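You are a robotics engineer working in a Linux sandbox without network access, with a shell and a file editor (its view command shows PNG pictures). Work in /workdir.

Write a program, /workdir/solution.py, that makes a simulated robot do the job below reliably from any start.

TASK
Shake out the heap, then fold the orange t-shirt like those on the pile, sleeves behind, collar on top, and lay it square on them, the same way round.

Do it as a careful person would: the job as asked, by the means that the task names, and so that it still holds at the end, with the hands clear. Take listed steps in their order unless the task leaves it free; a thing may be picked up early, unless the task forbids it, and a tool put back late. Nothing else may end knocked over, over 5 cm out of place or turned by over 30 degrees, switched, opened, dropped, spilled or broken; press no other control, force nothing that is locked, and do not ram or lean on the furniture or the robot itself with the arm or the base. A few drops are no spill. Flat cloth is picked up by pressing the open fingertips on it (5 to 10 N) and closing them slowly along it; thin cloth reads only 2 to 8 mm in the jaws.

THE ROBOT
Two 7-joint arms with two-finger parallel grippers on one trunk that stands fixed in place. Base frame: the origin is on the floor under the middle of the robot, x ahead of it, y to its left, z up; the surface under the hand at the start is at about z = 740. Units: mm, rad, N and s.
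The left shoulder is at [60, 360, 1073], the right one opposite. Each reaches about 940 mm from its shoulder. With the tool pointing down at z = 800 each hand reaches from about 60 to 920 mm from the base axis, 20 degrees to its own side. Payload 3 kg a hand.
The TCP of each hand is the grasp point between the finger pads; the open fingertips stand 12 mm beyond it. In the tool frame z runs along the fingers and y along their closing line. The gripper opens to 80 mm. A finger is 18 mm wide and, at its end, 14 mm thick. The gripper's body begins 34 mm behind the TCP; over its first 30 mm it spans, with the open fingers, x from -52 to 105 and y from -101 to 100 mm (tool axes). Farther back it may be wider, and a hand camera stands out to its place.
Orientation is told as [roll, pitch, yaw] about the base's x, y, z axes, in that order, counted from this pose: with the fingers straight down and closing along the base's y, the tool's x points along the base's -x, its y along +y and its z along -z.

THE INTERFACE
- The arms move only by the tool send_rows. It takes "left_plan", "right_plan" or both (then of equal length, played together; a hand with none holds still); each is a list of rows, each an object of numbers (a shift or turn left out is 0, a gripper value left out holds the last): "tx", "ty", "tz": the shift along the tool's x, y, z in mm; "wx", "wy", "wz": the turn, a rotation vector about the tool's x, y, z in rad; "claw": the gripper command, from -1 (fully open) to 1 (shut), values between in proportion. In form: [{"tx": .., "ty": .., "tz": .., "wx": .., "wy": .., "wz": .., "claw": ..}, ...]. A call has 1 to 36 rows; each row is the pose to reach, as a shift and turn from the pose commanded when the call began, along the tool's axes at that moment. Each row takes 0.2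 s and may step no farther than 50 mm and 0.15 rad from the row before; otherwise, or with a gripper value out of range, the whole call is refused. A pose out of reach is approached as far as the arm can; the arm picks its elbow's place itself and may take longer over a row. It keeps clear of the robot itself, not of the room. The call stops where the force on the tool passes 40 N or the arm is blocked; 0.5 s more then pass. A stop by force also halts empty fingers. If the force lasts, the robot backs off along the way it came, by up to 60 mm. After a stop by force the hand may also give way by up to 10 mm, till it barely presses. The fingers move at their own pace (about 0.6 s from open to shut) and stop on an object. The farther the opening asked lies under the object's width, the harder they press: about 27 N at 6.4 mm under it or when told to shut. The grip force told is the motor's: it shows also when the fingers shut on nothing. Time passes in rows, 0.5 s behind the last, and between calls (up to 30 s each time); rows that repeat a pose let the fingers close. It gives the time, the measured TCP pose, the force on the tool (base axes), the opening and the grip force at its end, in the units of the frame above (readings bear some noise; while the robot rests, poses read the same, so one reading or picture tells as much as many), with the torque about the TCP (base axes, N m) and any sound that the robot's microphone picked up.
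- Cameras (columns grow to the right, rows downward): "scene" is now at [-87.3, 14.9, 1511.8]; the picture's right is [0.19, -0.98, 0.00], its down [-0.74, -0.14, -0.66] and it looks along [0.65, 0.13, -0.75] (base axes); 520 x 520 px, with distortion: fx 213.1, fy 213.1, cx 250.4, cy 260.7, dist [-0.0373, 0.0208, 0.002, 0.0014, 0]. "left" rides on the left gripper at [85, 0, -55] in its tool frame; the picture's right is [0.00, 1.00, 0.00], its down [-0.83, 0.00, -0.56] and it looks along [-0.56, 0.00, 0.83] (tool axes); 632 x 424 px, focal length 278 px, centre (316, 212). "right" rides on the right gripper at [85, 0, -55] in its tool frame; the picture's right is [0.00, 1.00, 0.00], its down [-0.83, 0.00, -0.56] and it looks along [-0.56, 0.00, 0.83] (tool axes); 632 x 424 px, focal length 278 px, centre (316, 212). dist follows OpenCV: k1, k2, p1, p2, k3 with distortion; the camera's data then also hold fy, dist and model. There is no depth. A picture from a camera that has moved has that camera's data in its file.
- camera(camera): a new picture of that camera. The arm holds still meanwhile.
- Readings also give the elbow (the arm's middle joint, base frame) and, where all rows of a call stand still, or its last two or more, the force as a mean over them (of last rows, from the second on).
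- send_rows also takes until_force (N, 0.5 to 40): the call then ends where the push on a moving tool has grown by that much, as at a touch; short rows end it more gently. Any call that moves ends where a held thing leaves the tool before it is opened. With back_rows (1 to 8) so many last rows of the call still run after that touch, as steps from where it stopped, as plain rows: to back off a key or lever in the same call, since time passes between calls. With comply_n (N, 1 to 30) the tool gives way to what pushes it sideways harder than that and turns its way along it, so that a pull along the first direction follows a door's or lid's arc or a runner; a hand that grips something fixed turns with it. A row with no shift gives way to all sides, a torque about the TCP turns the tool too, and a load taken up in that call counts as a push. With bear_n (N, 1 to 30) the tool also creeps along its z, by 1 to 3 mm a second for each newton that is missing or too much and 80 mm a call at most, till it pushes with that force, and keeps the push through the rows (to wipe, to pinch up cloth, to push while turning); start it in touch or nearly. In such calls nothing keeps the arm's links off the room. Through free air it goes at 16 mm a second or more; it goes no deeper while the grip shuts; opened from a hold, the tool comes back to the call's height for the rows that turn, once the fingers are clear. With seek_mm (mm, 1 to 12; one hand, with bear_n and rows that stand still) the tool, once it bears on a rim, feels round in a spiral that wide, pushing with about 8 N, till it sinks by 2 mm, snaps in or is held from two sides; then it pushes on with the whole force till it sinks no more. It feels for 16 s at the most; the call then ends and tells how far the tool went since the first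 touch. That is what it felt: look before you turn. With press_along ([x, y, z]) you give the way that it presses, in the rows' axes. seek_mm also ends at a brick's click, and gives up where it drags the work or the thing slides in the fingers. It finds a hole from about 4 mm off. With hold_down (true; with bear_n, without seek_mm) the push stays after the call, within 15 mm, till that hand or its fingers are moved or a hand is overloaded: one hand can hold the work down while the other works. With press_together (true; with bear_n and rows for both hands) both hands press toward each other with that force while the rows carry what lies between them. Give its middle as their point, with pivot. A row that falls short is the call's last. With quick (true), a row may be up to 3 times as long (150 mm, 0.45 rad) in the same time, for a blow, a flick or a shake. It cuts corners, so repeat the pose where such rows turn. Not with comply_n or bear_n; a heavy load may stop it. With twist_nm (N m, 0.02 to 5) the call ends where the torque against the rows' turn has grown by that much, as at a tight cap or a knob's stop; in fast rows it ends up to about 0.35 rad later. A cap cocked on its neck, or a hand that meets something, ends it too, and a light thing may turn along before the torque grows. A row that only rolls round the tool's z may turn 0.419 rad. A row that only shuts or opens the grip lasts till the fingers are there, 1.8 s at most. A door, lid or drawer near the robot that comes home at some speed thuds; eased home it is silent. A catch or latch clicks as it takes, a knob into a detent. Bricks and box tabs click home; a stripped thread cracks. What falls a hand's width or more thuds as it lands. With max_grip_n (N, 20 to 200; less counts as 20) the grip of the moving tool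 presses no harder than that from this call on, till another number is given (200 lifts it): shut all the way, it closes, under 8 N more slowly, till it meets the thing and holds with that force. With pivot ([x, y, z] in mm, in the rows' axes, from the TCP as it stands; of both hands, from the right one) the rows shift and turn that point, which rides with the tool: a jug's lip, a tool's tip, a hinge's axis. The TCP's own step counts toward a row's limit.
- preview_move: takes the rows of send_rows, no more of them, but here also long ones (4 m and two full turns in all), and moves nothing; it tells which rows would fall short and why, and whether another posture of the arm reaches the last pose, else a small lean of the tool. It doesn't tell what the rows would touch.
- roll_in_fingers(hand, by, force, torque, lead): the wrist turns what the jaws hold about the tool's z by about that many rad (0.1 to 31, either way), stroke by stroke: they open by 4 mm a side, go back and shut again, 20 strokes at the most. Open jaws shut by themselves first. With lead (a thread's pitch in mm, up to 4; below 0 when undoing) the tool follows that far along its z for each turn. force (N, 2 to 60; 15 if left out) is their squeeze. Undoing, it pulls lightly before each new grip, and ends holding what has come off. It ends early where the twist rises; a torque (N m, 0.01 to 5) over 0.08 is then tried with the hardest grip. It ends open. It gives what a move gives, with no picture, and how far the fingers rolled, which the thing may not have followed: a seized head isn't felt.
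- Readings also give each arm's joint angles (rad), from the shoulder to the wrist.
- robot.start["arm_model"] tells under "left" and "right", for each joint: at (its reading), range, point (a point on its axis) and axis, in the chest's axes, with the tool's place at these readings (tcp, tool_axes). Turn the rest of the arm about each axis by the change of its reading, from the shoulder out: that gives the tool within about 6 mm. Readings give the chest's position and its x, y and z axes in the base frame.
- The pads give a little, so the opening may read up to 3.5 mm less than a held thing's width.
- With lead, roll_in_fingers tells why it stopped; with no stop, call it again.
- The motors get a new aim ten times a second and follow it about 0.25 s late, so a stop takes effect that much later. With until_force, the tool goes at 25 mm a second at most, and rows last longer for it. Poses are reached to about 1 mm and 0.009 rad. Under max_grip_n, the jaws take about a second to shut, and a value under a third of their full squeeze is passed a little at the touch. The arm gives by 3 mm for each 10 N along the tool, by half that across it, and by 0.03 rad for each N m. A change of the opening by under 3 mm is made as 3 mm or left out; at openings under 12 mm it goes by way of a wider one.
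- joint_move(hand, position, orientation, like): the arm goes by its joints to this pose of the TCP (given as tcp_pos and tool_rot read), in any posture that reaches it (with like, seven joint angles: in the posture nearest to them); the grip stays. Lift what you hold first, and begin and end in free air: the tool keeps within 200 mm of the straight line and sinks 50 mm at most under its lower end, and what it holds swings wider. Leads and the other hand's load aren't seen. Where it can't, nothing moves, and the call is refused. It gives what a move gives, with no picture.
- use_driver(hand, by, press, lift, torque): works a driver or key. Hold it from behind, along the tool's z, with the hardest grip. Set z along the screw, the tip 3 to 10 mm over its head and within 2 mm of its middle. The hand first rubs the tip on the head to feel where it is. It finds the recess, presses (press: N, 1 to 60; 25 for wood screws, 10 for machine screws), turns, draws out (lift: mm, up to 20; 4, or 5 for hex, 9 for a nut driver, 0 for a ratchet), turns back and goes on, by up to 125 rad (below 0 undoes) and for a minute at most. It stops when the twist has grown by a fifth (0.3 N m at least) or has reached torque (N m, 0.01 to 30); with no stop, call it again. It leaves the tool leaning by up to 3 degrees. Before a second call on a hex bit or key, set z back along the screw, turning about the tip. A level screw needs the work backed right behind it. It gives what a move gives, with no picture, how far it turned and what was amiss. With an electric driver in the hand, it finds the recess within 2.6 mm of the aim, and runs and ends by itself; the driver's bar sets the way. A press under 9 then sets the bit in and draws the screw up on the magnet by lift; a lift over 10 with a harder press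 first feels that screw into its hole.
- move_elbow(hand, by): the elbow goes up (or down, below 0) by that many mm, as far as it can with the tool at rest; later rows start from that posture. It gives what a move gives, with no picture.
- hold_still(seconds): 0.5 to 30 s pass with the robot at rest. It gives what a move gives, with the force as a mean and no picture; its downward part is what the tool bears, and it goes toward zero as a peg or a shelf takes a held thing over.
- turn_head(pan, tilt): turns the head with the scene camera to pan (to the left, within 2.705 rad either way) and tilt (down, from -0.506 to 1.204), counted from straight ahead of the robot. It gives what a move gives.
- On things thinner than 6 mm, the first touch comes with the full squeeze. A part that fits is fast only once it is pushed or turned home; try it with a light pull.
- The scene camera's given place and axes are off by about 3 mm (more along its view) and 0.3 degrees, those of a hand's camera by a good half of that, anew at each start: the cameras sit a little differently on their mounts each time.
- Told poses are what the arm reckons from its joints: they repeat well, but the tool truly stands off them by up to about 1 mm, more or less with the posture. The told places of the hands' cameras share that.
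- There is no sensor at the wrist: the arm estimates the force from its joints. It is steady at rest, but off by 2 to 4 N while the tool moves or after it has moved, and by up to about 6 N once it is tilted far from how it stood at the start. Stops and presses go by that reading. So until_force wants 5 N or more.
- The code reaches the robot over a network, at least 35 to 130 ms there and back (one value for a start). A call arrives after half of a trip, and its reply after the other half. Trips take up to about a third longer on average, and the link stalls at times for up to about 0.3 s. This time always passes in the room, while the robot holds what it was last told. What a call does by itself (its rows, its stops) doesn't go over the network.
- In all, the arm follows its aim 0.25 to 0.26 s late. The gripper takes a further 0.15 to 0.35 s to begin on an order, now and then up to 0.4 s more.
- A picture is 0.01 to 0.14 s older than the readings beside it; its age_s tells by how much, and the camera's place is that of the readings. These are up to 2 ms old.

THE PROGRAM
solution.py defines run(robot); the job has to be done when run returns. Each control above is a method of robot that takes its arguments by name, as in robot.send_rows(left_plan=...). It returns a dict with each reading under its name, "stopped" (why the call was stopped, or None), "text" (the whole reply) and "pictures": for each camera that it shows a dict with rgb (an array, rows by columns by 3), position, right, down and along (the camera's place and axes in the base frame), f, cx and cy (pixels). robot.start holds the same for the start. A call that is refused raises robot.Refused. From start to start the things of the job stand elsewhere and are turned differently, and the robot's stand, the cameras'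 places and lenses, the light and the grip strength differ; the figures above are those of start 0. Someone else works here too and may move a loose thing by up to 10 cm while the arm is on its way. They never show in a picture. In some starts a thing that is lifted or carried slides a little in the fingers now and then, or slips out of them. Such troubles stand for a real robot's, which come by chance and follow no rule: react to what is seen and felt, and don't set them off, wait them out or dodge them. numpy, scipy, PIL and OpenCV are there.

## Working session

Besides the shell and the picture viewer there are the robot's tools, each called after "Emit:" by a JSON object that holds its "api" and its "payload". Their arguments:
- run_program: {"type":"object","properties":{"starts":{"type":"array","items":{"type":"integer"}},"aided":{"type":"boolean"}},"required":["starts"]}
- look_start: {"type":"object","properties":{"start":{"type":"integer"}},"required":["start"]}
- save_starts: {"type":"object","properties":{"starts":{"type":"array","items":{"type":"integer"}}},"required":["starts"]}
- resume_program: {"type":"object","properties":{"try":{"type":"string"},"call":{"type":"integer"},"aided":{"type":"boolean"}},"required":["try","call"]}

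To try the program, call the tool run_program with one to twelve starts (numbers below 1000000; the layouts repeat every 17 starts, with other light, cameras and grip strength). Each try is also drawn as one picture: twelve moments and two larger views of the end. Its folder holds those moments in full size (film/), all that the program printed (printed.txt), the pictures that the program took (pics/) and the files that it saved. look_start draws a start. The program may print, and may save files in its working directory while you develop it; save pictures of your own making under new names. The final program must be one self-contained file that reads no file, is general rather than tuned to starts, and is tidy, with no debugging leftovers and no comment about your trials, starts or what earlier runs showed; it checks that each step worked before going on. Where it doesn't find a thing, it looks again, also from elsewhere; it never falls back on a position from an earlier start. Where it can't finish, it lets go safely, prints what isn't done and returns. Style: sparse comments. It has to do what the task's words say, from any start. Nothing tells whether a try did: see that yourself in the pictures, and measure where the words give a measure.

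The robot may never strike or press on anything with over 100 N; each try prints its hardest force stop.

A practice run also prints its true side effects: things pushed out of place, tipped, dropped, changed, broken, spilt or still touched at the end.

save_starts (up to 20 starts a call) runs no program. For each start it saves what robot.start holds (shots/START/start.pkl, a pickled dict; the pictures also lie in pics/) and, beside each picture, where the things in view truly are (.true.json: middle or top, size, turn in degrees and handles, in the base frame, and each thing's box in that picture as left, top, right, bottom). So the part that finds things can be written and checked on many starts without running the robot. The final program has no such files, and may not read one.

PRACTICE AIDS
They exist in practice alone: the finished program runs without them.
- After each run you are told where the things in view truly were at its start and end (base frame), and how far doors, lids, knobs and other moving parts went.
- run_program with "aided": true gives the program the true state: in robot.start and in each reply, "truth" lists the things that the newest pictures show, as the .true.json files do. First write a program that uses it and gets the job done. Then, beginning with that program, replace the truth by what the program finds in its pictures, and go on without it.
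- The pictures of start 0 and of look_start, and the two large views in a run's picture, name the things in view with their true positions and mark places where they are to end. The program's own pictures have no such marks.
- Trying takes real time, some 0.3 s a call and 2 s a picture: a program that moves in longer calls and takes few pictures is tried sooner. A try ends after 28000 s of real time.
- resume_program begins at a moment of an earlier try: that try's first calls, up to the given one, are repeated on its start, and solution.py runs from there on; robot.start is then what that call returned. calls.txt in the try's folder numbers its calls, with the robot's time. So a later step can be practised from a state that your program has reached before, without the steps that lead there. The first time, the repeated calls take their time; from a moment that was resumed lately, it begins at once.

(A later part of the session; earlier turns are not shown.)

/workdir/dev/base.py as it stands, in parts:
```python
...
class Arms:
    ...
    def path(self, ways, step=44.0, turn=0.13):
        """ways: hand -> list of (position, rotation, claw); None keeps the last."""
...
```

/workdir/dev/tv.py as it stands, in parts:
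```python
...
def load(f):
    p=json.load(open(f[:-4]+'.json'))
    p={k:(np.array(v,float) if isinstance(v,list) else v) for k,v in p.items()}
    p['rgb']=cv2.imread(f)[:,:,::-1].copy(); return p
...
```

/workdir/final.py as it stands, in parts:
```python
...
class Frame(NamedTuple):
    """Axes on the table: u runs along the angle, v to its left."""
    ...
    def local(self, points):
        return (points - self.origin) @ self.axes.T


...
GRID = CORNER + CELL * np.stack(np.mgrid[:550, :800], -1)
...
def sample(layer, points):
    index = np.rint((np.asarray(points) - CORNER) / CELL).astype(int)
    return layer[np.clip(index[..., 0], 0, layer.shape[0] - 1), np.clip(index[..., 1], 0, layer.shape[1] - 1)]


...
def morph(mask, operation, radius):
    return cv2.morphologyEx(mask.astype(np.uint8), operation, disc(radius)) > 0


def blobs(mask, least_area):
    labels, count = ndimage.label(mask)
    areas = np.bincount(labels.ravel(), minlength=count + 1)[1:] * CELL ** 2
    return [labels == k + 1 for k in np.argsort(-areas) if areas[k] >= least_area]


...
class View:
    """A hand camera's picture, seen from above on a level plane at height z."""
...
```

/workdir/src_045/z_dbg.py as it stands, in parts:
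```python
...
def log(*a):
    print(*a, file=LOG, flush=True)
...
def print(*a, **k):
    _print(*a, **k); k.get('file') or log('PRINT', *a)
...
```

View /workdir/v/out.png

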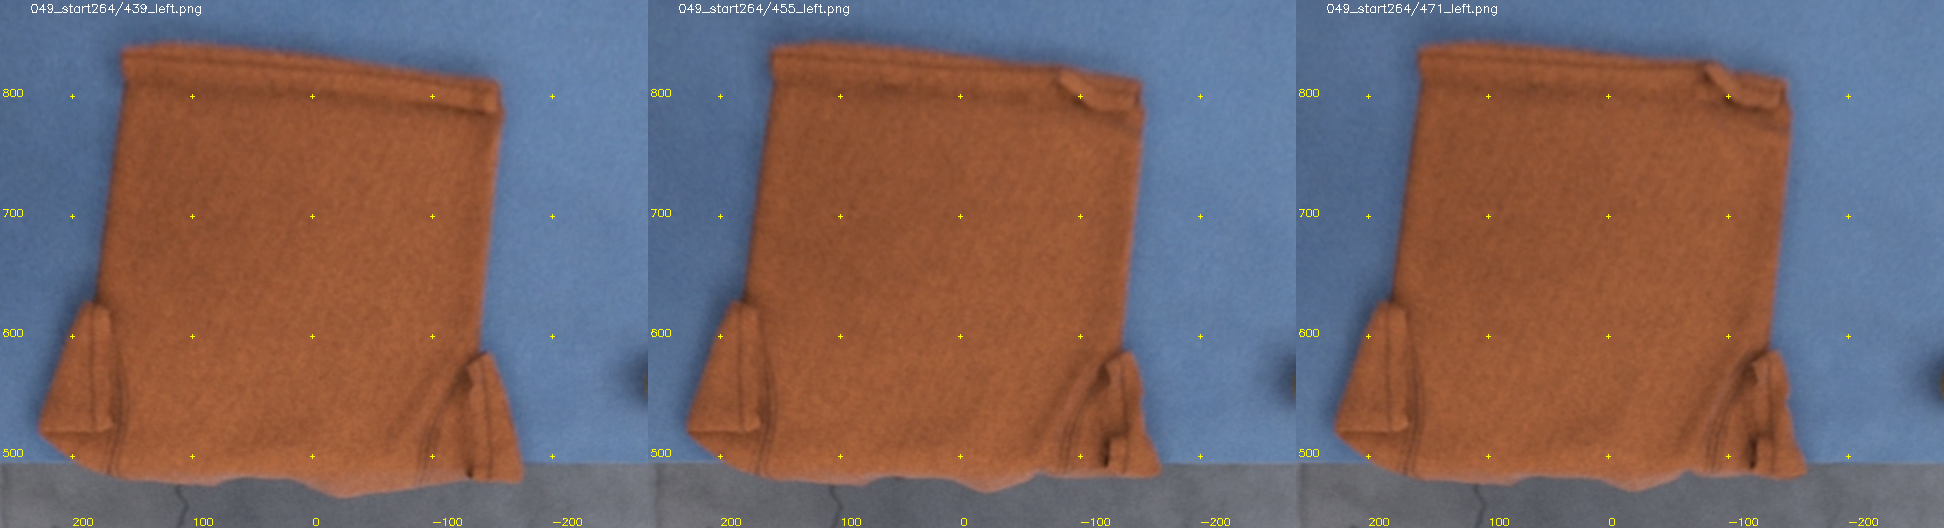

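```bash
cd /workdir; cat dev/fin.py; cat > dev/over.py <<'E'
import sys,re,glob,math,numpy as np,cv2
sys.path.insert(0,'/workdir/dev'); sys.path.insert(0,'/workdir')
from tv import load
import final as F
rows=[]
for run in sys.argv[1:]:
    L=open(run+'/log.txt').read().replace('np.float64','').split('\n'); fs=sorted(glob.glob(run+'/pics/*left.png'))[1:]; k=-1
    for l in L:
        v=[float(x) for x in re.findall(r'-?\d+\.?\d*',l)]
        if re.match(r'\d+ camera left',l): k+=1
        if l.startswith('== measure_pile') and v: pile=F.Frame(np.array(v[:2]),v[2]); dims=v[3:6]
        if l.startswith('== on_pile'):
            view=F.View(load(fs[k]),792); blob=next(b for b in F.blobs(F.morph(view.filled,cv2.MORPH_OPEN,4),15000) if F.sample(b,pile.origin))
            P=pile.local(F.GRID[blob]); r=(P[:,1].max()-94.5,-P[:,1].min()-94.5,P[:,0].max()-114.5,-P[:,0].min()-114.5)
            print(run[5:],'%2d'%(int(run.split('start')[-1])%17),'left %3.0f right %3.0f front %3.0f back %3.0f'%r,dims,v[:2]); rows.append(r)
print(np.median(rows,0))
E
python3 dev/over.py runs/048_* runs/049_*
```

```text
# fin.py out runs... : last picture of the pile from above in the pile's frame, with the pile's true outline
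import sys,re,glob,numpy as np,cv2
sys.path.insert(0,'/workdir/dev')
from tv import load,sheet
from base import project
P={0:(547,414,-23),1:(546,477,-18),2:(716,283,0),3:(644,292,-21),4:(784,360,13),5:(581,595,19),6:(665,428,-1),7:(452,345,16),8:(733,329,14),9:(807,462,5),10:(712,342,15),11:(614,395,11),12:(615,331,-6),13:(561,269,18),14:(669,507,0),15:(804,327,-17),16:(649,344,-32)}
def pic(f,lay,z=795,s=1.15,h=170):
    x,y,a=P[lay%17]; a=np.radians(a); p=load(f)
    U,V=np.meshgrid(np.arange(h,-h,-1/s),np.arange(h*.85,-h*.85,-1/s),indexing='ij')
    W=np.stack([x+U*np.cos(a)-V*np.sin(a),y+U*np.sin(a)+V*np.cos(a),np.full_like(U,z)],-1)
    uv=project(p,W).astype(np.float32)
    im=cv2.remap(p['rgb'],uv[...,0],uv[...,1],cv2.INTER_CUBIC)
    im=np.ascontiguousarray(np.clip(im*(150/np.percentile(im,75)),0,255).astype(np.uint8))
    q=lambda u,v:(int((h*.85-v)*s),int((h-u)*s))
    cv2.rectangle(im,q(114.5,94.5),q(-114.5,-94.5),(0,255,0),1)
    cv2.putText(im,f.split('/')[-3]+' '+f.split('/')[-1][:3],(4,12),0,0.4,(255,255,255))
    return im
if __name__=='__main__':
    ims=[]
    for r in sys.argv[3:]:
        r,_,k=r.partition(':')
        lay=int(r.rstrip('/').split('start')[-1]); fs=sorted(glob.glob(r+'/pics/*left.png'))
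        for i in (k or '-1').split(','): ims.append(pic(fs[int(i)],lay))
    sheet(ims,int(sys.argv[2]),sys.argv[1])
048_start255  0 left   0 right   5 front   3 back  -9 [186.0, 223.0, 779.0] [2.0, 7.0]
048_start256  1 left   6 right  -3 front   4 back -10 [187.0, 224.0, 780.0] [5.0, 9.0]
048_start258  3 left   2 right   5 front   7 back  -5 [185.0, 222.0, 784.0] [4.0, 10.0]
048_start263  8 left  -0 right   8 front   7 back  -5 [185.0, 227.0, 779.0] [5.0, 11.0]
048_start265 10 left  -4 right  -0 front   3 back  -6 [186.0, 227.0, 782.0] [4.0, 3.0]
048_start266 11 left  11 right   0 front   4 back  -5 [185.0, 226.0, 785.0] [5.0, 12.0]
048_start267 12 left   3 right  10 front   2 back  -7 [184.0, 224.0, 784.0] [0.0, 12.0]
048_start268 13 left   9 right   2 front   6 back  -5 [185.0, 226.0, 783.0] [5.0, 11.0]
048_start282 10 left   3 right   1 front   2 back  -5 [186.0, 226.0, 784.0] [5.0, 3.0]
049_start257  2 left   6 right  11 front   1 back  -3 [187.0, 226.0, 782.0] [9.0, 12.0]
049_start259  4 left   2 right  14 front   2 back  -2 [186.0, 228.0, 782.0] [4.0, 16.0]
049_start260  5 left  -1 right   1 front   3 back  -9 [185.0, 225.0, 780.0] [6.0, 7.0]
049_start261  6 left  -7 right  13 front   4 back  -1 [187.0, 226.0, 780.0] [5.0, 14.0]
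049_start262  7 left  13 right  -5 front  10 back  -6 [184.0, 225.0, 785.0] [9.0, 15.0]
049_start264  9 left   4 right  17 front  -0 back   1 [187.0, 227.0, 783.0] [4.0, 18.0]
049_start269 14 left  -3 right  12 front   7 back  -9 [188.0, 226.0, 779.0] [4.0, 12.0]
049_start270 15 left   5 right   4 front  -0 back  -2 [187.0, 228.0, 783.0] [5.0, 6.0]
049_start271 16 left   6 right   6 front   5 back  -7 [186.0, 224.0, 786.0] [8.0, 6.0]
049_start276  4 left  -1 right  15 front   4 back  -3 [186.0, 228.0, 783.0] [2.0, 16.0]
049_start280  8 left   6 right  -6 front  -1 back   4 [186.0, 226.0, 779.0] [2.0, 8.0]
[ 3.09395716  4.61658532  3.36690725 -5.21248457]
```

```bash
cd /workdir; ls; wc -l src/*; cat mk.sh; cat src/c_arms.py
```

```text
__pycache__
dev
final.py
mk.sh
pics
runs
shots
solution.py
src
src_041
src_043
src_044
src_045
src_v1
src_v2
src_v3
start0
v
   64 src/a_head.py
  262 src/b_vision.py
  166 src/c_arms.py
  134 src/d_plan.py
  686 src/e_job.py
   72 src/z_dbg.py
 1384 total
#!/bin/bash
cd /workdir; cat src/a_head.py src/b_vision.py src/c_arms.py src/d_plan.py src/e_job.py > final.py
cat final.py src/z_dbg.py "$@" > solution.py; python3 -m py_compile solution.py && python3 -m pyflakes final.py 2>/dev/null; wc -l final.py

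# ---------------------------------------------------------------- moving

DOWN = np.diag([-1.0, 1.0, -1.0])
SHOULDER = {"left": np.array([60.0, 360.0, 1073.0]), "right": np.array([60.0, -360.0, 1073.0])}
SPAN, LEAST_SPAN = 718.0, 320.0
CAMERA = np.array([85.0, 0.0, -55.0])
CAMERA_TILT = 0.594
TOUCH = TABLE + 15


def pose(point, z, yaw=0.0, pitch=0.0, roll=0.0):
    """A pose is x, y, z, yaw, pitch, roll. Pitch leans the hand without tilting the fingers' closing line."""
    return np.array([point[0], point[1], z, yaw, pitch, roll])


def placed(old, point=None, z=None):
    return np.r_[old[:2] if point is None else point, old[2] if z is None else z, old[3:]]


def rotation(p):
    return Rotation.from_euler("xyz", p[[5, 4, 3]]).as_matrix() @ DOWN


def wrist(hand, p):
    """The wrist's place, counted from the shoulder."""
    return p[:3] - 207 * rotation(p)[:, 2] - SHOULDER[hand]


def spare_reach(hand, p):
    arm = wrist(hand, p)
    along = arm @ rotation(p)[:, 2]
    return SPAN - math.hypot(math.sqrt(arm @ arm - along ** 2) - 88, along)


def distance(hand, point):
    return np.linalg.norm(point[:2] - SHOULDER[hand][:2])


def leaned(hand, p):
    """The pose, leaned towards the shoulder as far as it takes to reach it."""
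    home = unit(heading(SHOULDER[hand][:2] - p[:2]) - p[3])
    for lean in np.arange(0, 0.55, 0.02):
        tried = p + lean * np.array([0, 0, 0, 0, home[0], -home[1]])
        if spare_reach(hand, tried) >= (0 if lean == 0 else 6):
            break
    return tried


def stretch(legs, step):
    """Poses from start to goal for each hand, equally many, and near enough to each other to be rows."""
    count = max(1, *(math.ceil(np.linalg.norm((b - a)[:3]) / step) for a, b in legs.values()))
    while True:
        tracks = {hand: [a] + [leaned(hand, p) for p in np.linspace(a, b, count + 1)[1:]] for hand, (a, b) in legs.items()}
        turn = max(np.linalg.norm(np.diff(track, axis=0)[:, 3:], axis=1).max() for track in tracks.values())
        if turn < 0.128 or count > 100:
            return {hand: track[1:] for hand, track in tracks.items()}
        count = max(count + 1, int(count * turn / 0.14))


REST = {"left": pose((480, 300), 1060), "right": pose((440, -340), 1080)}
REST_JOINTS = {"left": [0.14, -0.36, 0.0, 2.48, 0.0, 1.02, 0.14], "right": [0.05, -0.53, 0.0, 2.57, 0.0, 1.1, 0.05]}


class Arms:
    """Moves by ways: for each hand a list of poses, all lists of one length."""

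    def __init__(self, robot):
        self.robot, self.now = robot, dict(robot.start)
        self.wall = math.inf

    def call(self, control, **arguments):
        try:
            reply = getattr(self.robot, control)(**arguments)
        except self.robot.Refused as refusal:
            raise Setback(f"{control} was refused: {refusal}") from None
        self.now.update(reply)
        return reply

    def pose(self, hand):
        return np.r_[self.now[hand + "_tcp_pos"], self.now[hand + "_tool_rot"][::-1]]

    def width(self, hand):
        return self.now[hand + "_width"]

    def twist(self, hand):
        """The roll of the upper arm, which creeps as the hand moves about."""
        return self.now[hand + "_joint angles"][2]

    def holds(self, hand):
        return 0.8 < self.width(hand) < 14

    def picture(self, hand):
        return self.call("camera", camera=hand)["pictures"][hand]

    def plans(self, tracks, openings=None):
        plans = {}
        for hand, track in tracks.items():
            here = self.pose(hand)
            axes = rotation(here)
            rows = plans[hand + "_plan"] = []
            for k, p in enumerate(track):
                values = np.r_[(p[:3] - here[:3]) @ axes, Rotation.from_matrix(axes.T @ rotation(p)).as_rotvec()]
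                rows.append(dict(zip(("tx", "ty", "tz", "wx", "wy", "wz"), map(float, values))))
                if openings is not None:
                    rows[-1]["claw"] = float(1 - openings[k] / 40)
        return plans

    def tracks(self, ways, step):
        tracks = {hand: [self.pose(hand)] for hand in ways}
        for goals in zip(*ways.values()):
            legs = {hand: (tracks[hand][-1], leaned(hand, goal)) for hand, goal in zip(ways, goals)}
            for hand, poses in stretch(legs, step).items():
                tracks[hand] += poses
        return {hand: track[1:] for hand, track in tracks.items()}

    def fits(self, ways):
        rows = self.plans({hand: [leaned(hand, p) for p in way] for hand, way in ways.items()})
        try:
            return "fall short" not in self.robot.preview_move(**rows)["text"]
        except self.robot.Refused:
            return False

    def play(self, tracks, openings=None, **options):
        return self.call("send_rows", **self.plans(tracks, openings), **options)["stopped"]

    def go(self, ways, opening=None, step=44.0, until_force=None):
        """Follow the ways; with until_force, return whether a touch ended them."""
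        tracks = self.tracks(ways, step)
        options = {"until_force": until_force} if until_force else {}
        while any(tracks.values()):
            rows = 6 if self.mind_elbow(tracks.get("left", [])) else 36
            part = {hand: track[:rows] for hand, track in tracks.items()}
            tracks = {hand: track[rows:] for hand, track in tracks.items()}
            stopped = self.play(part, None if opening is None else [opening] * rows, **options)
            if stopped and until_force:
                return True
            if stopped:
                raise Setback(stopped)
            if any(np.linalg.norm(self.pose(hand)[:3] - track[-1][:3]) > 20 for hand, track in part.items()):
                raise Setback("a hand fell short of its goal")
        return False

    def bear(self, hands, force, opening, rows=3):
        self.play({hand: [self.pose(hand)] * rows for hand in hands}, [opening] * rows, bear_n=force)

    def set_opening(self, hands, opening):
        self.play({hand: [self.pose(hand)] for hand in hands}, [opening])

    def mind_elbow(self, track):
        """Raise the left elbow if it has swung out and the track could take it to the wall; return whether so."""
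        here, elbow = self.pose("left"), np.array(self.now["left_elbow"])
        swing = Frame(SHOULDER["left"][:2], heading(wrist("left", here))).local(elbow[:2])[1]
        bends = any(distance("left", p) < distance("left", here) - 100 for p in track)
        swung = (swing > 35 or self.twist("left") > 0.6) and (bends or elbow[1] > self.wall - 160)
        if swung:
            self.call("move_elbow", hand="left", by=200)
        return swung

    def untwist(self, limit):
        """Bring an arm that is twisted by more than that to rest by its joints; the hands have to be in free air."""
        for hand in HANDS:
            if abs(self.twist(hand)) > limit:
                with contextlib.suppress(Setback):
                    self.call("joint_move", hand=hand, position=REST[hand][:3].tolist(), orientation=[0.0, 0.0, 0.0],
                              like=REST_JOINTS[hand])
```

```bash
cd /workdir; cat src/e_job.py
```

```text
# ---------------------------------------------------------------- the job

SURVEY = ((470, 320), (760, 320), (760, 50), (470, 50))
HEM_INSET = 22.0
PATIENCE = 1300.0  # seconds after which the job is not begun anew


def other(hand):
    return HANDS[1 - HANDS.index(hand)]


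def by_hand(steps):
    return {hand: [step[hand] for step in steps] for hand in steps[0]}


def shared(points):
    """Two points, given to the hands so that neither has to reach far."""
    return min((dict(zip(HANDS, pair)) for pair in (points, points[::-1])),
               key=lambda share: sum(distance(hand, point) ** 4 for hand, point in share.items()))


def under_other_arm(hand, poses):
    if other(hand) not in poses:
        return False
    offset = poses[hand] - poses[other(hand)]
    return offset[0] < -120 and SIDE[hand] * offset[1] < 150


def approach(poses, hover):
    """A hand that has to pass under the other arm comes in low, from its own side."""
    ways = {}
    for hand, goal in poses.items():
        via = placed(goal, z=hover + 120)
        if under_other_arm(hand, poses):
            via = placed(goal, (goal[0], poses[other(hand)][1] + SIDE[hand] * 230), hover + 50)
        ways[hand] = [via, placed(goal, z=hover)]
    return ways


def arc(start, target, z, points):
    """The way of a pinched edge up and over to the target."""
    travel = target - start[:2]
    return [placed(start, start[:2] + travel * (s / 2 + (1 - math.cos(math.pi * s)) / 4),
                   start[2] + s * (z - start[2]) + (0.37 * np.linalg.norm(travel) + 24) * math.sin(math.pi * s))
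            for s in np.linspace(0, 1, points + 1)[1:]]


def vantage(point, height):
    """A pose of the left hand that shows the point in the part of the picture that the fingers leave free."""
    for pitch in np.arange(0.35, -0.3, -0.05):
        p = pose(point, TABLE + height, 0.0, pitch)
        p[0] -= height * math.tan(CAMERA_TILT - pitch - 0.2)
        p[:3] -= rotation(p) @ CAMERA
        if spare_reach("left", p) > 8:
            break
    return p


class Job:
    def __init__(self, robot):
        self.arms = Arms(robot)
        self.room = Room()
        self.spot = np.mean(SURVEY, 0)
        self.view = self.scene = None
        self.last_held, self.failed = [], []
        self.stacked = False
        self.to_do = "finding the shirt and the pile"

    def do(self):
        self.survey()
        for attempt in range(8):
            if self.arms.now["clock"] > PATIENCE:
                break
            try:
                self.to_do = "shaking out, folding and stacking the shirt"
                frame = self.shake_out()
                self.to_do = "folding and stacking the shirt"
                frame = self.fold_sides(frame)
                frame = self.fold_in_half(frame)
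                self.to_do = "laying the shirt square on the pile"
                self.stack(frame, 1.5 * attempt)
                self.to_do = None
                return
            except Setback as why:
                print("setback:", why)
                with contextlib.suppress(Setback):
                    self.let_go()

    # -------- looking

    def look(self, point, height, z):
        y = np.clip(point[1], -40, self.arms.wall - 160)
        self.arms.go({"left": [vantage((point[0], y), height)], "right": [REST["right"]]}, opening=80)
        return View(self.arms.picture("left"), z)

    def survey(self):
        views = [self.look(point, 480, TABLE + 4) for point in SURVEY]
        self.room.find_edges(views)
        for view in views:
            self.room.note(view)
        self.arms.wall = self.room.wall
        self.find_pile(views)

    def find_pile(self, views):
        """The pile is a print on a folded shirt that lies well above the table."""
        guess = TABLE + 35
        views = [View(view.picture, guess) for view in views]
        known = self.room.pile
        sightings = [(view, motif.origin) for view in views for motif in view.motifs()
                     if known is None or np.linalg.norm(motif.origin - known.frame.origin) < 190]
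        for _, point in sightings:
            close = self.look(point, 400, guess)
            motif = nearest(close.motifs(), point, 50)
            if motif is None:
                continue
            first = max((s for s in sightings if np.linalg.norm(s[1] - point) < 50),
                        key=lambda s: np.linalg.norm(s[0].eye - close.eye))
            if np.linalg.norm(first[0].eye[:2] - close.eye[:2]) < 120:
                aside = self.look(point - (0, 180), 400, guess)
                first = aside, (nearest(aside.motifs(), point, 50) or motif).origin
            height = height_by_parallax(first, (close, motif.origin))
            if TABLE + 20 < height < TABLE + 160 and self.measure_pile(close, motif.origin, height + 6):
                return
        if known is None:
            raise Setback("no pile of folded shirts in sight")

    def measure_pile(self, view, near, top):
        motif = nearest(View(view.picture, top - 6).motifs(), near, 30)
        pile = motif and folded_shirt(view.picture, motif, top)
        if pile:
            self.room.set_pile(pile)
        return pile

    def pile_has_moved(self, view):
        pile = self.room.pile
        footprint = hull_mask(view.cast(pile.corners(-12), pile.top - 16)) & view.seen
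        return footprint.sum() > 2000 and (~view.pale() & ~view.filled)[footprint].mean() > 0.04

    def outline(self, view):
        found = blobs(morph(view.filled & ~self.room.pile.silhouette(view, 5), cv2.MORPH_OPEN, 6), 7000)
        return next((Shape(blob, view) for blob in found if GRID[blob][:, 0].max() > self.room.edge + 20), None)

    def shirt(self, z=TABLE + 4):
        """The outline, at that height, of the shirt on the table; it is looked at anew once it has been touched."""
        if self.view is None:
            self.view = next(filter(None, map(self.view_of_shirt, (self.spot, *SURVEY))), None)
            self.scene = self.arms.picture("scene")
        shape = self.view and self.outline(View(self.view.picture, z))
        if shape is None:
            raise Lost("the shirt is not on the table")
        return shape

    def view_of_shirt(self, spot):
        found = None
        for height in (520, 540, 580):
            view = self.look(spot, height, TABLE + 4)
            if self.pile_has_moved(view):
                self.survey()
                view = self.look(spot, height, TABLE + 4)
            self.room.note(view)
            shape = self.outline(view)
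            if shape is None:
                break
            found, self.spot = view, (shape.points.min(0) + shape.points.max(0)) / 2
            whole = not (morph(shape.mask, cv2.MORPH_DILATE, 10) & ~view.seen).any()
            if whole and np.linalg.norm(self.spot - spot) < 70:
                break
            spot = self.spot
        return found

    # -------- pinching and letting go

    def choose(self, options, hover, then=lambda grips: {}):
        """The best grips, one for each hand, that the arms can take and carry on with, with room between them."""
        def cost(pair):
            return sum(grip.cost + sum(np.all(np.abs(grip.pose - old) < (25, 25, 25, 0.3, 0.1, 0.1)) for old in self.failed)
                       for grip in pair)

        pairs = sorted(itertools.product(*(found[:40] for found in options.values())), key=cost)
        for pair in pairs[:16] + pairs[16:400:7]:
            grips = dict(zip(options, pair))
            poses, later = {hand: grip.pose for hand, grip in grips.items()}, then(grips)
            ways = {hand: [placed(p, z=p[2] + 15 * under_other_arm(hand, poses))
                           for p in way + [poses[hand]] + later.get(hand, [])]
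                    for hand, way in approach(poses, hover).items()}
            if apart(poses) and self.arms.fits(ways):
                return grips
        raise OutOfReach("the shirt cannot be reached where it lies")

    def rest(self):
        self.arms.untwist(1.4)
        self.arms.go({hand: [REST[hand]] for hand in HANDS}, opening=80)
        self.arms.untwist(0.15)

    def pinch(self, grips, hover, opening, force=7.0, rows=6):
        arms = self.arms
        self.view = None
        self.last_held = [grip.pose[:2] for grip in grips.values()]
        earlier, self.failed = self.failed, self.failed + [grip.pose for grip in grips.values()]
        arms.go(approach({hand: grip.pose for hand, grip in grips.items()}, hover), opening)
        if newly_covered(self.scene, arms.picture("scene")) > 60:
            raise Setback("something has been moved")
        arms.go({hand: [placed(grip.pose, z=grip.pose[2] + 35)] for hand, grip in grips.items()}, step=25)
        arms.go({hand: [placed(grip.pose, z=grip.pose[2] + 5)] for hand, grip in grips.items()}, until_force=force + 2)
        self.close_along(grips, opening, force, rows)
        self.failed = earlier + [grip.pose for hand, grip in grips.items() if not arms.holds(hand)]
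        self.check_hold(grips)

    def close_along(self, grips, opening, force, rows):
        """Press on the cloth and close slowly; after a stop by force, go on from where the fingers are."""
        arms = self.arms
        arms.bear(grips, force, opening)
        goals = {hand: arms.pose(hand) + grip.shift for hand, grip in grips.items()}
        for _ in range(3):
            tracks = {hand: np.linspace(arms.pose(hand), goal, rows + 1)[1:] for hand, goal in goals.items()}
            if not arms.play(tracks, np.linspace(opening, 0, rows + 1)[1:], bear_n=force, max_grip_n=60):
                break
            opening, force = min(map(arms.width, grips)), 0.8 * force
            arms.bear(grips, force, opening)
        arms.bear(grips, force, 0)

    def check_hold(self, hands):
        for hand in hands:
            if not self.arms.holds(hand):
                raise Setback(f"no cloth in the {hand} hand")

    def carry(self, ways, **options):
        self.arms.go(ways, opening=0, **options)
        self.check_hold(ways)

    def succeeds(self, step):
        """Do the step; if it fails, let go."""
        try:
            step()
        except Setback as why:
            print("trying again:", why)
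            self.let_go()
            return False
        return True

    def release(self, hands, opening, sweeps=None):
        arms = self.arms
        self.last_held, self.failed, self.stacked = [arms.pose(hand)[:2] for hand in hands], [], False
        arms.set_opening(hands, opening)
        ends = {hand: arms.pose(hand) + np.r_[sweeps[hand] if sweeps else (0, 0), 3, 0, 0, 0] for hand in hands}
        arms.go({hand: [end, placed(end, z=max(end[2] + 60, TABLE + 110))] for hand, end in ends.items()})
        self.withdraw()

    def withdraw(self):
        """Back to rest; a hand under the other arm leaves first, and sideways."""
        now = {hand: self.arms.pose(hand) for hand in HANDS}
        ways = approach(now, 0)
        self.arms.go({hand: [placed(now[hand], ways[hand][0][:2], max(now[hand][2], TABLE + 200))]
                      for hand in HANDS}, opening=80)
        self.rest()

    def let_go(self):
        """Put down whatever is held, and clear the hands away."""
        arms = self.arms
        self.view = None
        holding = [hand for hand in HANDS if arms.holds(hand) and arms.pose(hand)[2] > TABLE + 220]
        if holding:
            arms.set_opening([other(holding[0])], 45)
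            with contextlib.suppress(Setback):
                return self.trail(holding[0])
        arms.set_opening(HANDS, 45)
        for hand, height in zip(sorted(HANDS, key=lambda hand: -arms.pose(hand)[0]), (230, 110)):
            with contextlib.suppress(Setback):
                arms.go({hand: [placed(arms.pose(hand), z=max(arms.pose(hand)[2], TABLE + height))]})
        self.withdraw()

    # -------- shaking out

    def airing_places(self):
        """Frames on the free table: to hold the shirt up over, and for the far end of a loose lay."""
        hem = self.room.layout()
        near = max(self.room.edge, 310)
        return (Frame(hem.at(x - hem.origin[0]), hem.angle)
                for x in (np.clip(near + 130, 450, 600), min(hem.origin[0] - 30, near + 350)))

    def shake_out(self):
        done = None
        for _ in range(12):
            after_hem, done = done == self.spread_by_hem, None
            try:
                shape = self.shirt()
                hems = [hem for hem in shape.hems() if hem.origin[0] > self.room.edge + 30]
                spread = after_hem and hems and abs(hems[0].angle) < 0.6
                if spread and not shape.printed and self.lies_ready(shape, shape.aligned(hems[0], 230)):
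                    return shape.aligned(hems[0], 230)
                fresh = [frame for frame in hems if not self.held_before(shape.corners(frame, HEM_INSET)).all()]
                steps = [(self.spread_by_tips,), (self.fetch,)]
                if spread and shape.printed:
                    steps.insert(0, (self.turn_over, hems[0]))
                elif after_hem:
                    steps.insert(0, (self.spread_by_shoulders,))
                elif fresh:
                    steps.insert(0, (self.spread_by_hem, fresh[0]))
                for step, *arguments in steps:
                    with contextlib.suppress(OutOfReach):
                        step(shape, *arguments)
                        done = step
                        break
            except Lost:
                self.fetch_from_pile()
            except Setback as why:
                print("trying again:", why)
                self.let_go()
        raise Setback("the shirt would not lie flat")

    def held_before(self, points):
        return np.array([any(np.linalg.norm(point - old) < 80 for old in self.last_held) for point in points])

    def on_table(self, frame, stations, margin):
        nearest_x = np.minimum(frame.at(stations, 200)[:, 0], frame.at(stations, -200)[:, 0])
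        return stations[nearest_x > self.room.edge + margin]

    def lies_ready(self, shape, frame):
        """The body has its full width and length, both sleeves are out, and there is room for the hands."""
        body = shape.sides(frame, np.linspace(-30, -220, 8))
        sleeves = shape.sides(frame, self.on_table(frame, np.linspace(-280, -340, 4), 10))
        collar = shape.ends(frame)[0]
        return (all(np.all(np.abs(body[s] - BODY / 2) < 12) for s in (1, -1))
                and np.all(np.abs(shape.edge(frame, np.linspace(-130, 130, 7))) < 18)
                and all(len(sleeves[s]) and np.median(sleeves[s]) > BODY / 2 + 12 for s in (1, -1))
                and (collar < 22 - LENGTH or frame.at(collar)[0] < self.room.edge + 12)
                and all(all(self.side_grips(shape, frame, s).values()) for s in (1, -1))
                and all(self.hem_grips(frame, (-18, -18), (66, -66)).values()))

    def take_up(self, points, opening, hover):
        """Pinch two points, one for each hand, and hang the shirt from them high over the table."""
< truncated lines 334-413 >
...lar near and hem far."""
        frame = self.room.layout()
        both, air, gap = self.take_up(shared(shape.corners(hem, HEM_INSET)), 35, TABLE + 130)
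        gap = self.shake(both, air, gap + 3, BODY - 2 * HEM_INSET)
        self.carry(by_hand([both(frame, -480, 470, gap)]))
        self.arms.go(by_hand([both(frame, -450, 390, gap), both(frame, -94, 60, gap), both(frame, -22, 25, gap)]))
        self.spot = frame.at(-205)
        self.release(HANDS, 40)

    def fetch(self, shape):
        """With one hand, draw the shirt out onto the free table."""
        self.rest()
        tips = sorted(shape.tips, key=lambda tip: -np.linalg.norm(tip - shape.centre))
        for point in self.behind(shape, tips) + [shape.centre]:
            for hand in sorted(HANDS, key=lambda hand: distance(hand, point)):
                with contextlib.suppress(OutOfReach):
                    return self.drag_out(hand, point, TOUCH)
        raise Setback("the shirt is out of reach")

    def fetch_from_pile(self):
        if not self.stacked:
            raise Hopeless("the shirt is not on the table")
        self.rest()
        pile = self.room.pile
        self.drag_out("left", pile.frame.at(-40), pile.top + 25)

    def drag_out(self, hand, point, z):
        grips = self.choose({hand: self.room.grips(hand, point, -SIDE[hand] * QUARTER, z=z)}, z + 150)
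        self.pinch(grips, z + 150, 45)
        self.carry({hand: [placed(self.arms.pose(hand), z=z + 250)]})
        self.trail(hand)

    def trail(self, hand):
        """Lay what hangs from one hand across the free table, the held end on that hand's side."""
        air, _ = self.airing_places()
        aside = min(air.origin[1] - SIDE[hand] * 400, self.arms.wall - 130)
        self.arms.go({other(hand): [placed(REST[other(hand)], (400, aside))]})
        self.arms.go({hand: [pose(air.at(20, SIDE[hand] * v), TABLE + z, -SIDE[hand] * 1.2)
                             for v, z in ((0, 540), (-140, 540), (-140, 440), (100, 150), (170, 55))]})
        self.spot = air.at(20)
        self.release([hand], 40)
        self.last_held = []

    # -------- folding

    def side_grips(self, shape, frame, side):
        """The hem's corner goes to the hand of that side, and the sleeve to the other one."""
        def grips(hand, u, v, pitch, twist):
            point = frame.at(u, side * v)
            on_table = np.isfinite(v) and point[0] > self.room.edge + 24
            return self.room.grips(hand, point, frame.angle, pitch, side * frame.axes[1], 32, twist=twist) if on_table else []

        own = HANDS[side < 0]
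        on_sleeve = []
        for (u, cost), tip in zip(SLEEVE_STATIONS.items(), shape.sides(frame, list(SLEEVE_STATIONS))[side]):
            for shift, more in ((10, 0.0), (20, 0.1), (0, 0.25), (-12, 0.6)):
                v = np.minimum(tip - 10, tip / 2 + 70 + shift)
                on_sleeve += [grip._replace(cost=grip.cost + cost + more)
                              for grip in grips(other(own), u, v, SLEEVE_PITCH[side], 0.54)]
        cheapest = {}
        for grip in sorted(on_sleeve, key=lambda grip: grip.cost):
            cheapest.setdefault(tuple(grip.pose[3:]), grip)
        return {own: grips(own, -27, shape.sides(frame, [-27])[side][0] - 8, -0.15, 0.8), other(own): list(cheapest.values())}

    def hem_grips(self, frame, depths, lanes):
        return {hand: self.room.grips(hand, point, frame.angle - SIDE[hand] * QUARTER, -0.3, frame.axes[0], 32, twist=0.4)
                for hand, point in zip(HANDS, frame.at(np.array(depths), np.array(lanes)))}

    def fold(self, options, crease, z, points, pull=0.0):
        """Carry the pinched edge over the crease, whose u axis points at that edge; a failure is only told.

        With a pull, the shirt and its crease are first drawn that far along this axis.
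        """
        def askew(grip):
            return abs(math.cos(grip.pose[3] - crease.angle))

        def target(grip):
            u, v = crease.local(grip.closed[:2])
            return crease.at(16 * askew(grip) - u + pull, v)

        def way(hand, grip):
            start = placed(grip.closed, grip.closed[:2] + pull * crease.axes[0])
            return [placed(start, z=start[2] + 22)] * bool(pull) + arc(start, target(grip), z[hand], points)

        def ways(grips):
            return {hand: way(hand, grip) for hand, grip in grips.items()}

        def carry_over():
            self.pinch(grips, TABLE + 110, 32)
            for part in (slice(2), slice(2, None)):
                self.carry({hand: poses[part] for hand, poses in ways(grips).items()})

        grips = self.choose(options, TABLE + 110, ways)
        if not self.succeeds(carry_over):
            return False
        self.release(grips, 28, {hand: -30 * (1 - askew(grip)) * crease.axes[0] for hand, grip in grips.items()})
        return True

    def hanging(self, frame):
        """How much of the collar's end hangs over the table's edge, given the frame at the hem."""
        return float(np.clip(self.room.edge - frame.at(-LENGTH)[0], 0, 70))

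    def fold_sides(self, frame):
        """Fold each side in, with the opposite edge as the guide; the hem's end, which ends underneath, a little farther.

        The right side goes first: it trails when the shirt is drawn onto the pile, and the left one holds it then.
        """
        half = self.room.pile.width / 2 - 4
        slack = 0.1 * self.hanging(frame)
        for side, depth, sleeve_z, taper in ((-1, 220, TABLE + 31, 0.03), (1, 360, TABLE + 44, 0.035)):
            own = HANDS[side < 0]
            guide = self.shirt().sides(frame, np.linspace(-25, -depth, 12))[-side]
            for attempt in range(4):
                shape = self.shirt()
                frame = shape.aligned(frame, depth, -side, guide)
                excess = shape.sides(frame, self.on_table(frame, np.linspace(-35, -365, 18), 10))[side] - half
                if excess.max() < 17 and excess.min() > -27:
                    break
                options = self.side_grips(shape, frame, side)
                options = {hand: options[hand] for hand, out in ((own, excess[0]), (other(own), excess[-6:].max()))
                           if out > 30}
                if attempt == 3 or not options or not excess.min() > -27:
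                    raise Setback("a side did not fold straight")
                crease = Frame(frame.at(-325, side * (half + 9 - slack)), frame.angle + side * (QUARTER - taper + slack / 500))
                self.fold(options, crease, {own: TABLE + 26, other(own): sleeve_z}, 10)
        return frame

    def fold_in_half(self, frame):
        """Bring the hem up behind the collar; the frame returned is at the new fold."""
        for attempt in range(3):
            shape = self.shirt(TABLE + 20)
            frame = shape.aligned(frame, 310)
            collar = shape.ends(frame)[0]
            if collar > -320:
                break
            length = LENGTH if frame.at(collar)[0] < self.room.edge + 16 else 3 - collar
            lanes = np.fmax(64, [reach[0] - 24 for reach in shape.sides(frame, [-30]).values()]) * (1, -1)
            options = self.hem_grips(frame, np.fmin(shape.edge(frame, lanes), 0) - 18 - 7 * attempt, lanes)
            crease = Frame(frame.at(self.room.pile.length + 2 - length), frame.angle)
            pull = self.hanging(frame) * (self.hanging(frame) > 30)
            if self.fold(options, crease, dict.fromkeys(HANDS, TABLE + 38), 16, pull):
                self.spot = crease.at(pull - self.room.pile.length / 2)
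                return Frame(crease.at(pull), crease.angle)
        raise Setback("the shirt did not fold in half")

    # -------- stacking

    def stack(self, frame, slack):
        """Turn the folded shirt face up beside the pile, draw it onto the pile and smooth it."""
        frame = self.turn_face_up(frame)
        for attempt in range(3):
            self.check_pile()
            shirt = self.folded(frame, attempt)
            motif, area = self.print_on(self.view.picture, shirt.frame.origin, TABLE + 26)
            if abs(shirt.frame.local(motif.origin)[1]) > 18 or abs(wrap(motif.angle - shirt.frame.angle, math.pi)) > 0.2:
                raise Setback("the front is not in the middle of the folded shirt")
            if self.succeeds(functools.partial(self.draw, shirt, attempt)):
                break
        else:
            raise Setback("the folded shirt could not be drawn onto the pile")
        self.press()
        offset, overhang = self.on_pile(shirt, motif, area)
        if offset > 19 + slack or overhang > 16 + slack:
            raise Setback("the shirt does not lie square on the pile")

    def check_pile(self):
        pile = self.room.pile
        if not self.measure_pile(self.look(pile.frame.origin, 400, pile.top), pile.frame.at(pile.motif), pile.top):
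            self.survey()

    def folded(self, frame, pinches):
        """The folded shirt on the table, given roughly the frame at its fold; failed pinches leave dents in it."""
        pile = self.room.pile
        shape = self.shirt(TABLE + 14)
        frame = shape.aligned(frame, 150)
        length = -shape.ends(frame)[0]
        if frame.at(-length)[0] < self.room.edge + 12:
            length = pile.length
        reach = np.array([*shape.sides(frame, self.on_table(frame, np.linspace(-20, -170, 8), 10)).values()])
        if not (np.all(np.abs(reach - pile.width / 2 + 2) < 20 + 8 * pinches) and abs(length - pile.length) < 22):
            raise Setback("the folded shirt is not of the pile's size")
        middle = Frame(frame.at(-length / 2), wrap(frame.angle + math.pi))
        return Pile(middle, 2 * float(np.median(reach)), length, TABLE, 0.0)

    def print_on(self, picture, near, z):
        view = View(picture, z)
        motif = nearest(view.motifs(), near, 90)
        if motif is None:
            raise Setback("the front of the folded shirt does not show")
        return motif, (view.pale() & view.filled & (np.linalg.norm(GRID - motif.origin, axis=-1) < 85)).sum()

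    def turn_face_up(self, frame):
        """Hang the folded shirt from both ends of its fold and lay it down the other way; return the frame at the fold."""
        def both(place, u, z):
            return {hand: pose(place.at(u, SIDE[hand] * 63), TABLE + z, place.angle - SIDE[hand] * QUARTER, -0.15)
                    for hand in HANDS}

        for attempt in range(3):
            shirt = self.folded(frame, attempt)
            frame = Frame(shirt.frame.at(-shirt.length / 2), wrap(shirt.frame.angle + math.pi))
            grips = self.choose({hand: self.room.grips(hand, p[:2], p[3], p[4], frame.axes[0], 40, TOUCH + 4, 0.25)
                                 for hand, p in both(frame, -18 - 5 * attempt, 0).items()}, TABLE + 110)
            if self.succeeds(lambda: (self.pinch(grips, TABLE + 110, 40, 10), self.carry(by_hand([both(frame, -48, 70)])))):
                break
        else:
            raise Setback("the folded shirt could not be picked up")
        landing = self.room.landing()
        self.carry(by_hand([both(frame, -95, 160), both(frame, -125, 262)]))
        self.carry(by_hand([both(landing, 102, 262)]))
        self.carry(by_hand([both(landing, u, z) for u, z in ((95, 208), (35, 153), (-45, 78), (-92, 26))]), step=30)
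        self.spot = landing.origin
        self.release(HANDS, 36)
        return Frame(landing.origin, landing.angle + math.pi)

    def draw(self, shirt, attempt):
        """Scoop up all layers of the left edge and draw the shirt by it onto the pile.

        It trails and never hangs free, which would open it. The hand ends leaned back, clear of the wall.
        """
        arms, target, top = self.arms, self.room.pile.frame, self.room.pile.top
        opening, outward = 54 + 3 * attempt, shirt.frame.axes[1]
        point = shirt.frame.at(1.5, shirt.width / 2 + 10 - opening / 2)
        options = self.room.grips("left", point, shirt.frame.angle, 0.0, outward, opening, TOUCH + 7, 0.25, -0.3)
        grip = self.choose({"left": options}, TABLE + 110)["left"]
        self.pinch({"left": grip}, TABLE + 110, opening, 13, 10)
        self.carry({"left": [placed(grip.closed, grip.closed[:2] + 10 * outward, TABLE + 80)]})
        if arms.width("left") < 5.6 - 0.4 * attempt:
            self.carry({"left": [placed(grip.pose, z=TOUCH + 16)]}, step=20)
            raise Setback("not all layers are in the fingers")
        behind, aside = target.local(point)
        steer = -0.45 * behind * math.exp((150 + aside) / 300)
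        end = pose(target.at(4.0, shirt.width / 2 - opening - 7), top + 70, target.angle, roll=0.5)
        end[1] -= max(0.0, underside(end)[:, 1].max() - self.room.wall - 8)
        self.stacked = True
        self.carry({"left": [pose(target.at(2 + steer, -160), top + 84, target.angle, roll=-0.1),
                             pose(target.at(4.0, -30), top + 84, target.angle), end]}, step=20)
        arms.set_opening(["left"], 45)
        arms.go({"left": [placed(end, z=top + 150), pose(target.at(0.0, -30), top + 170, target.angle)]})
        self.spot, self.failed = target.origin, []

    def press(self):
        """Flatten the shirt on the pile with the open fingertips."""
        arms, pile = self.arms, self.room.pile
        yaw = min(pile.frame.angle + QUARTER, 1.75)
        for u, v in ((-48, -58), (-48, 0), (-48, 58), (35, 58), (35, 0), (35, -58)):
            here, there = arms.pose("left"), pose(pile.frame.at(u, v), pile.top + 70, yaw)
            arms.go({"left": [placed(here, z=max(here[2], there[2])), there, placed(there, z=pile.top + 34)]}, opening=80)
            arms.bear(["left"], 15, 80, 7)
        arms.go({"left": [placed(arms.pose("left"), z=pile.top + 180)]})

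    def on_pile(self, shirt, motif, area):
        """How far the shirt is off the pile's middle, told by its print, and how far any cloth stands out."""
        pile = self.room.pile
        view = self.look(pile.frame.origin, 400, pile.top + 10)
        self.scene = self.arms.picture("scene")
        seen, seen_area = self.print_on(view.picture, pile.frame.origin, pile.top + 24)
        blob = next((blob for blob in blobs(morph(view.filled, cv2.MORPH_OPEN, 4), 15000) if sample(blob, seen.origin)), None)
        if blob is None or seen_area < 0.7 * area or abs(wrap(seen.angle - pile.frame.angle, math.pi)) > 0.22:
            raise Setback("the shirt is crumpled")
        offset = np.abs(pile.frame.local(seen.origin) - shirt.frame.local(motif.origin)).max()
        return offset, (np.abs(pile.frame.local(GRID[blob])) - (pile.length / 2, pile.width / 2)).max()


def run(robot):
    job = Job(robot)
    try:
        job.do()
    except (Setback, Hopeless) as why:
        print("giving up:", why)
    try:
        job.let_go() if job.to_do else job.rest()
    except Setback as why:
        print("the hands could not be cleared:", why)
    print(f"not done: {job.to_do}" if job.to_do else "done")
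```

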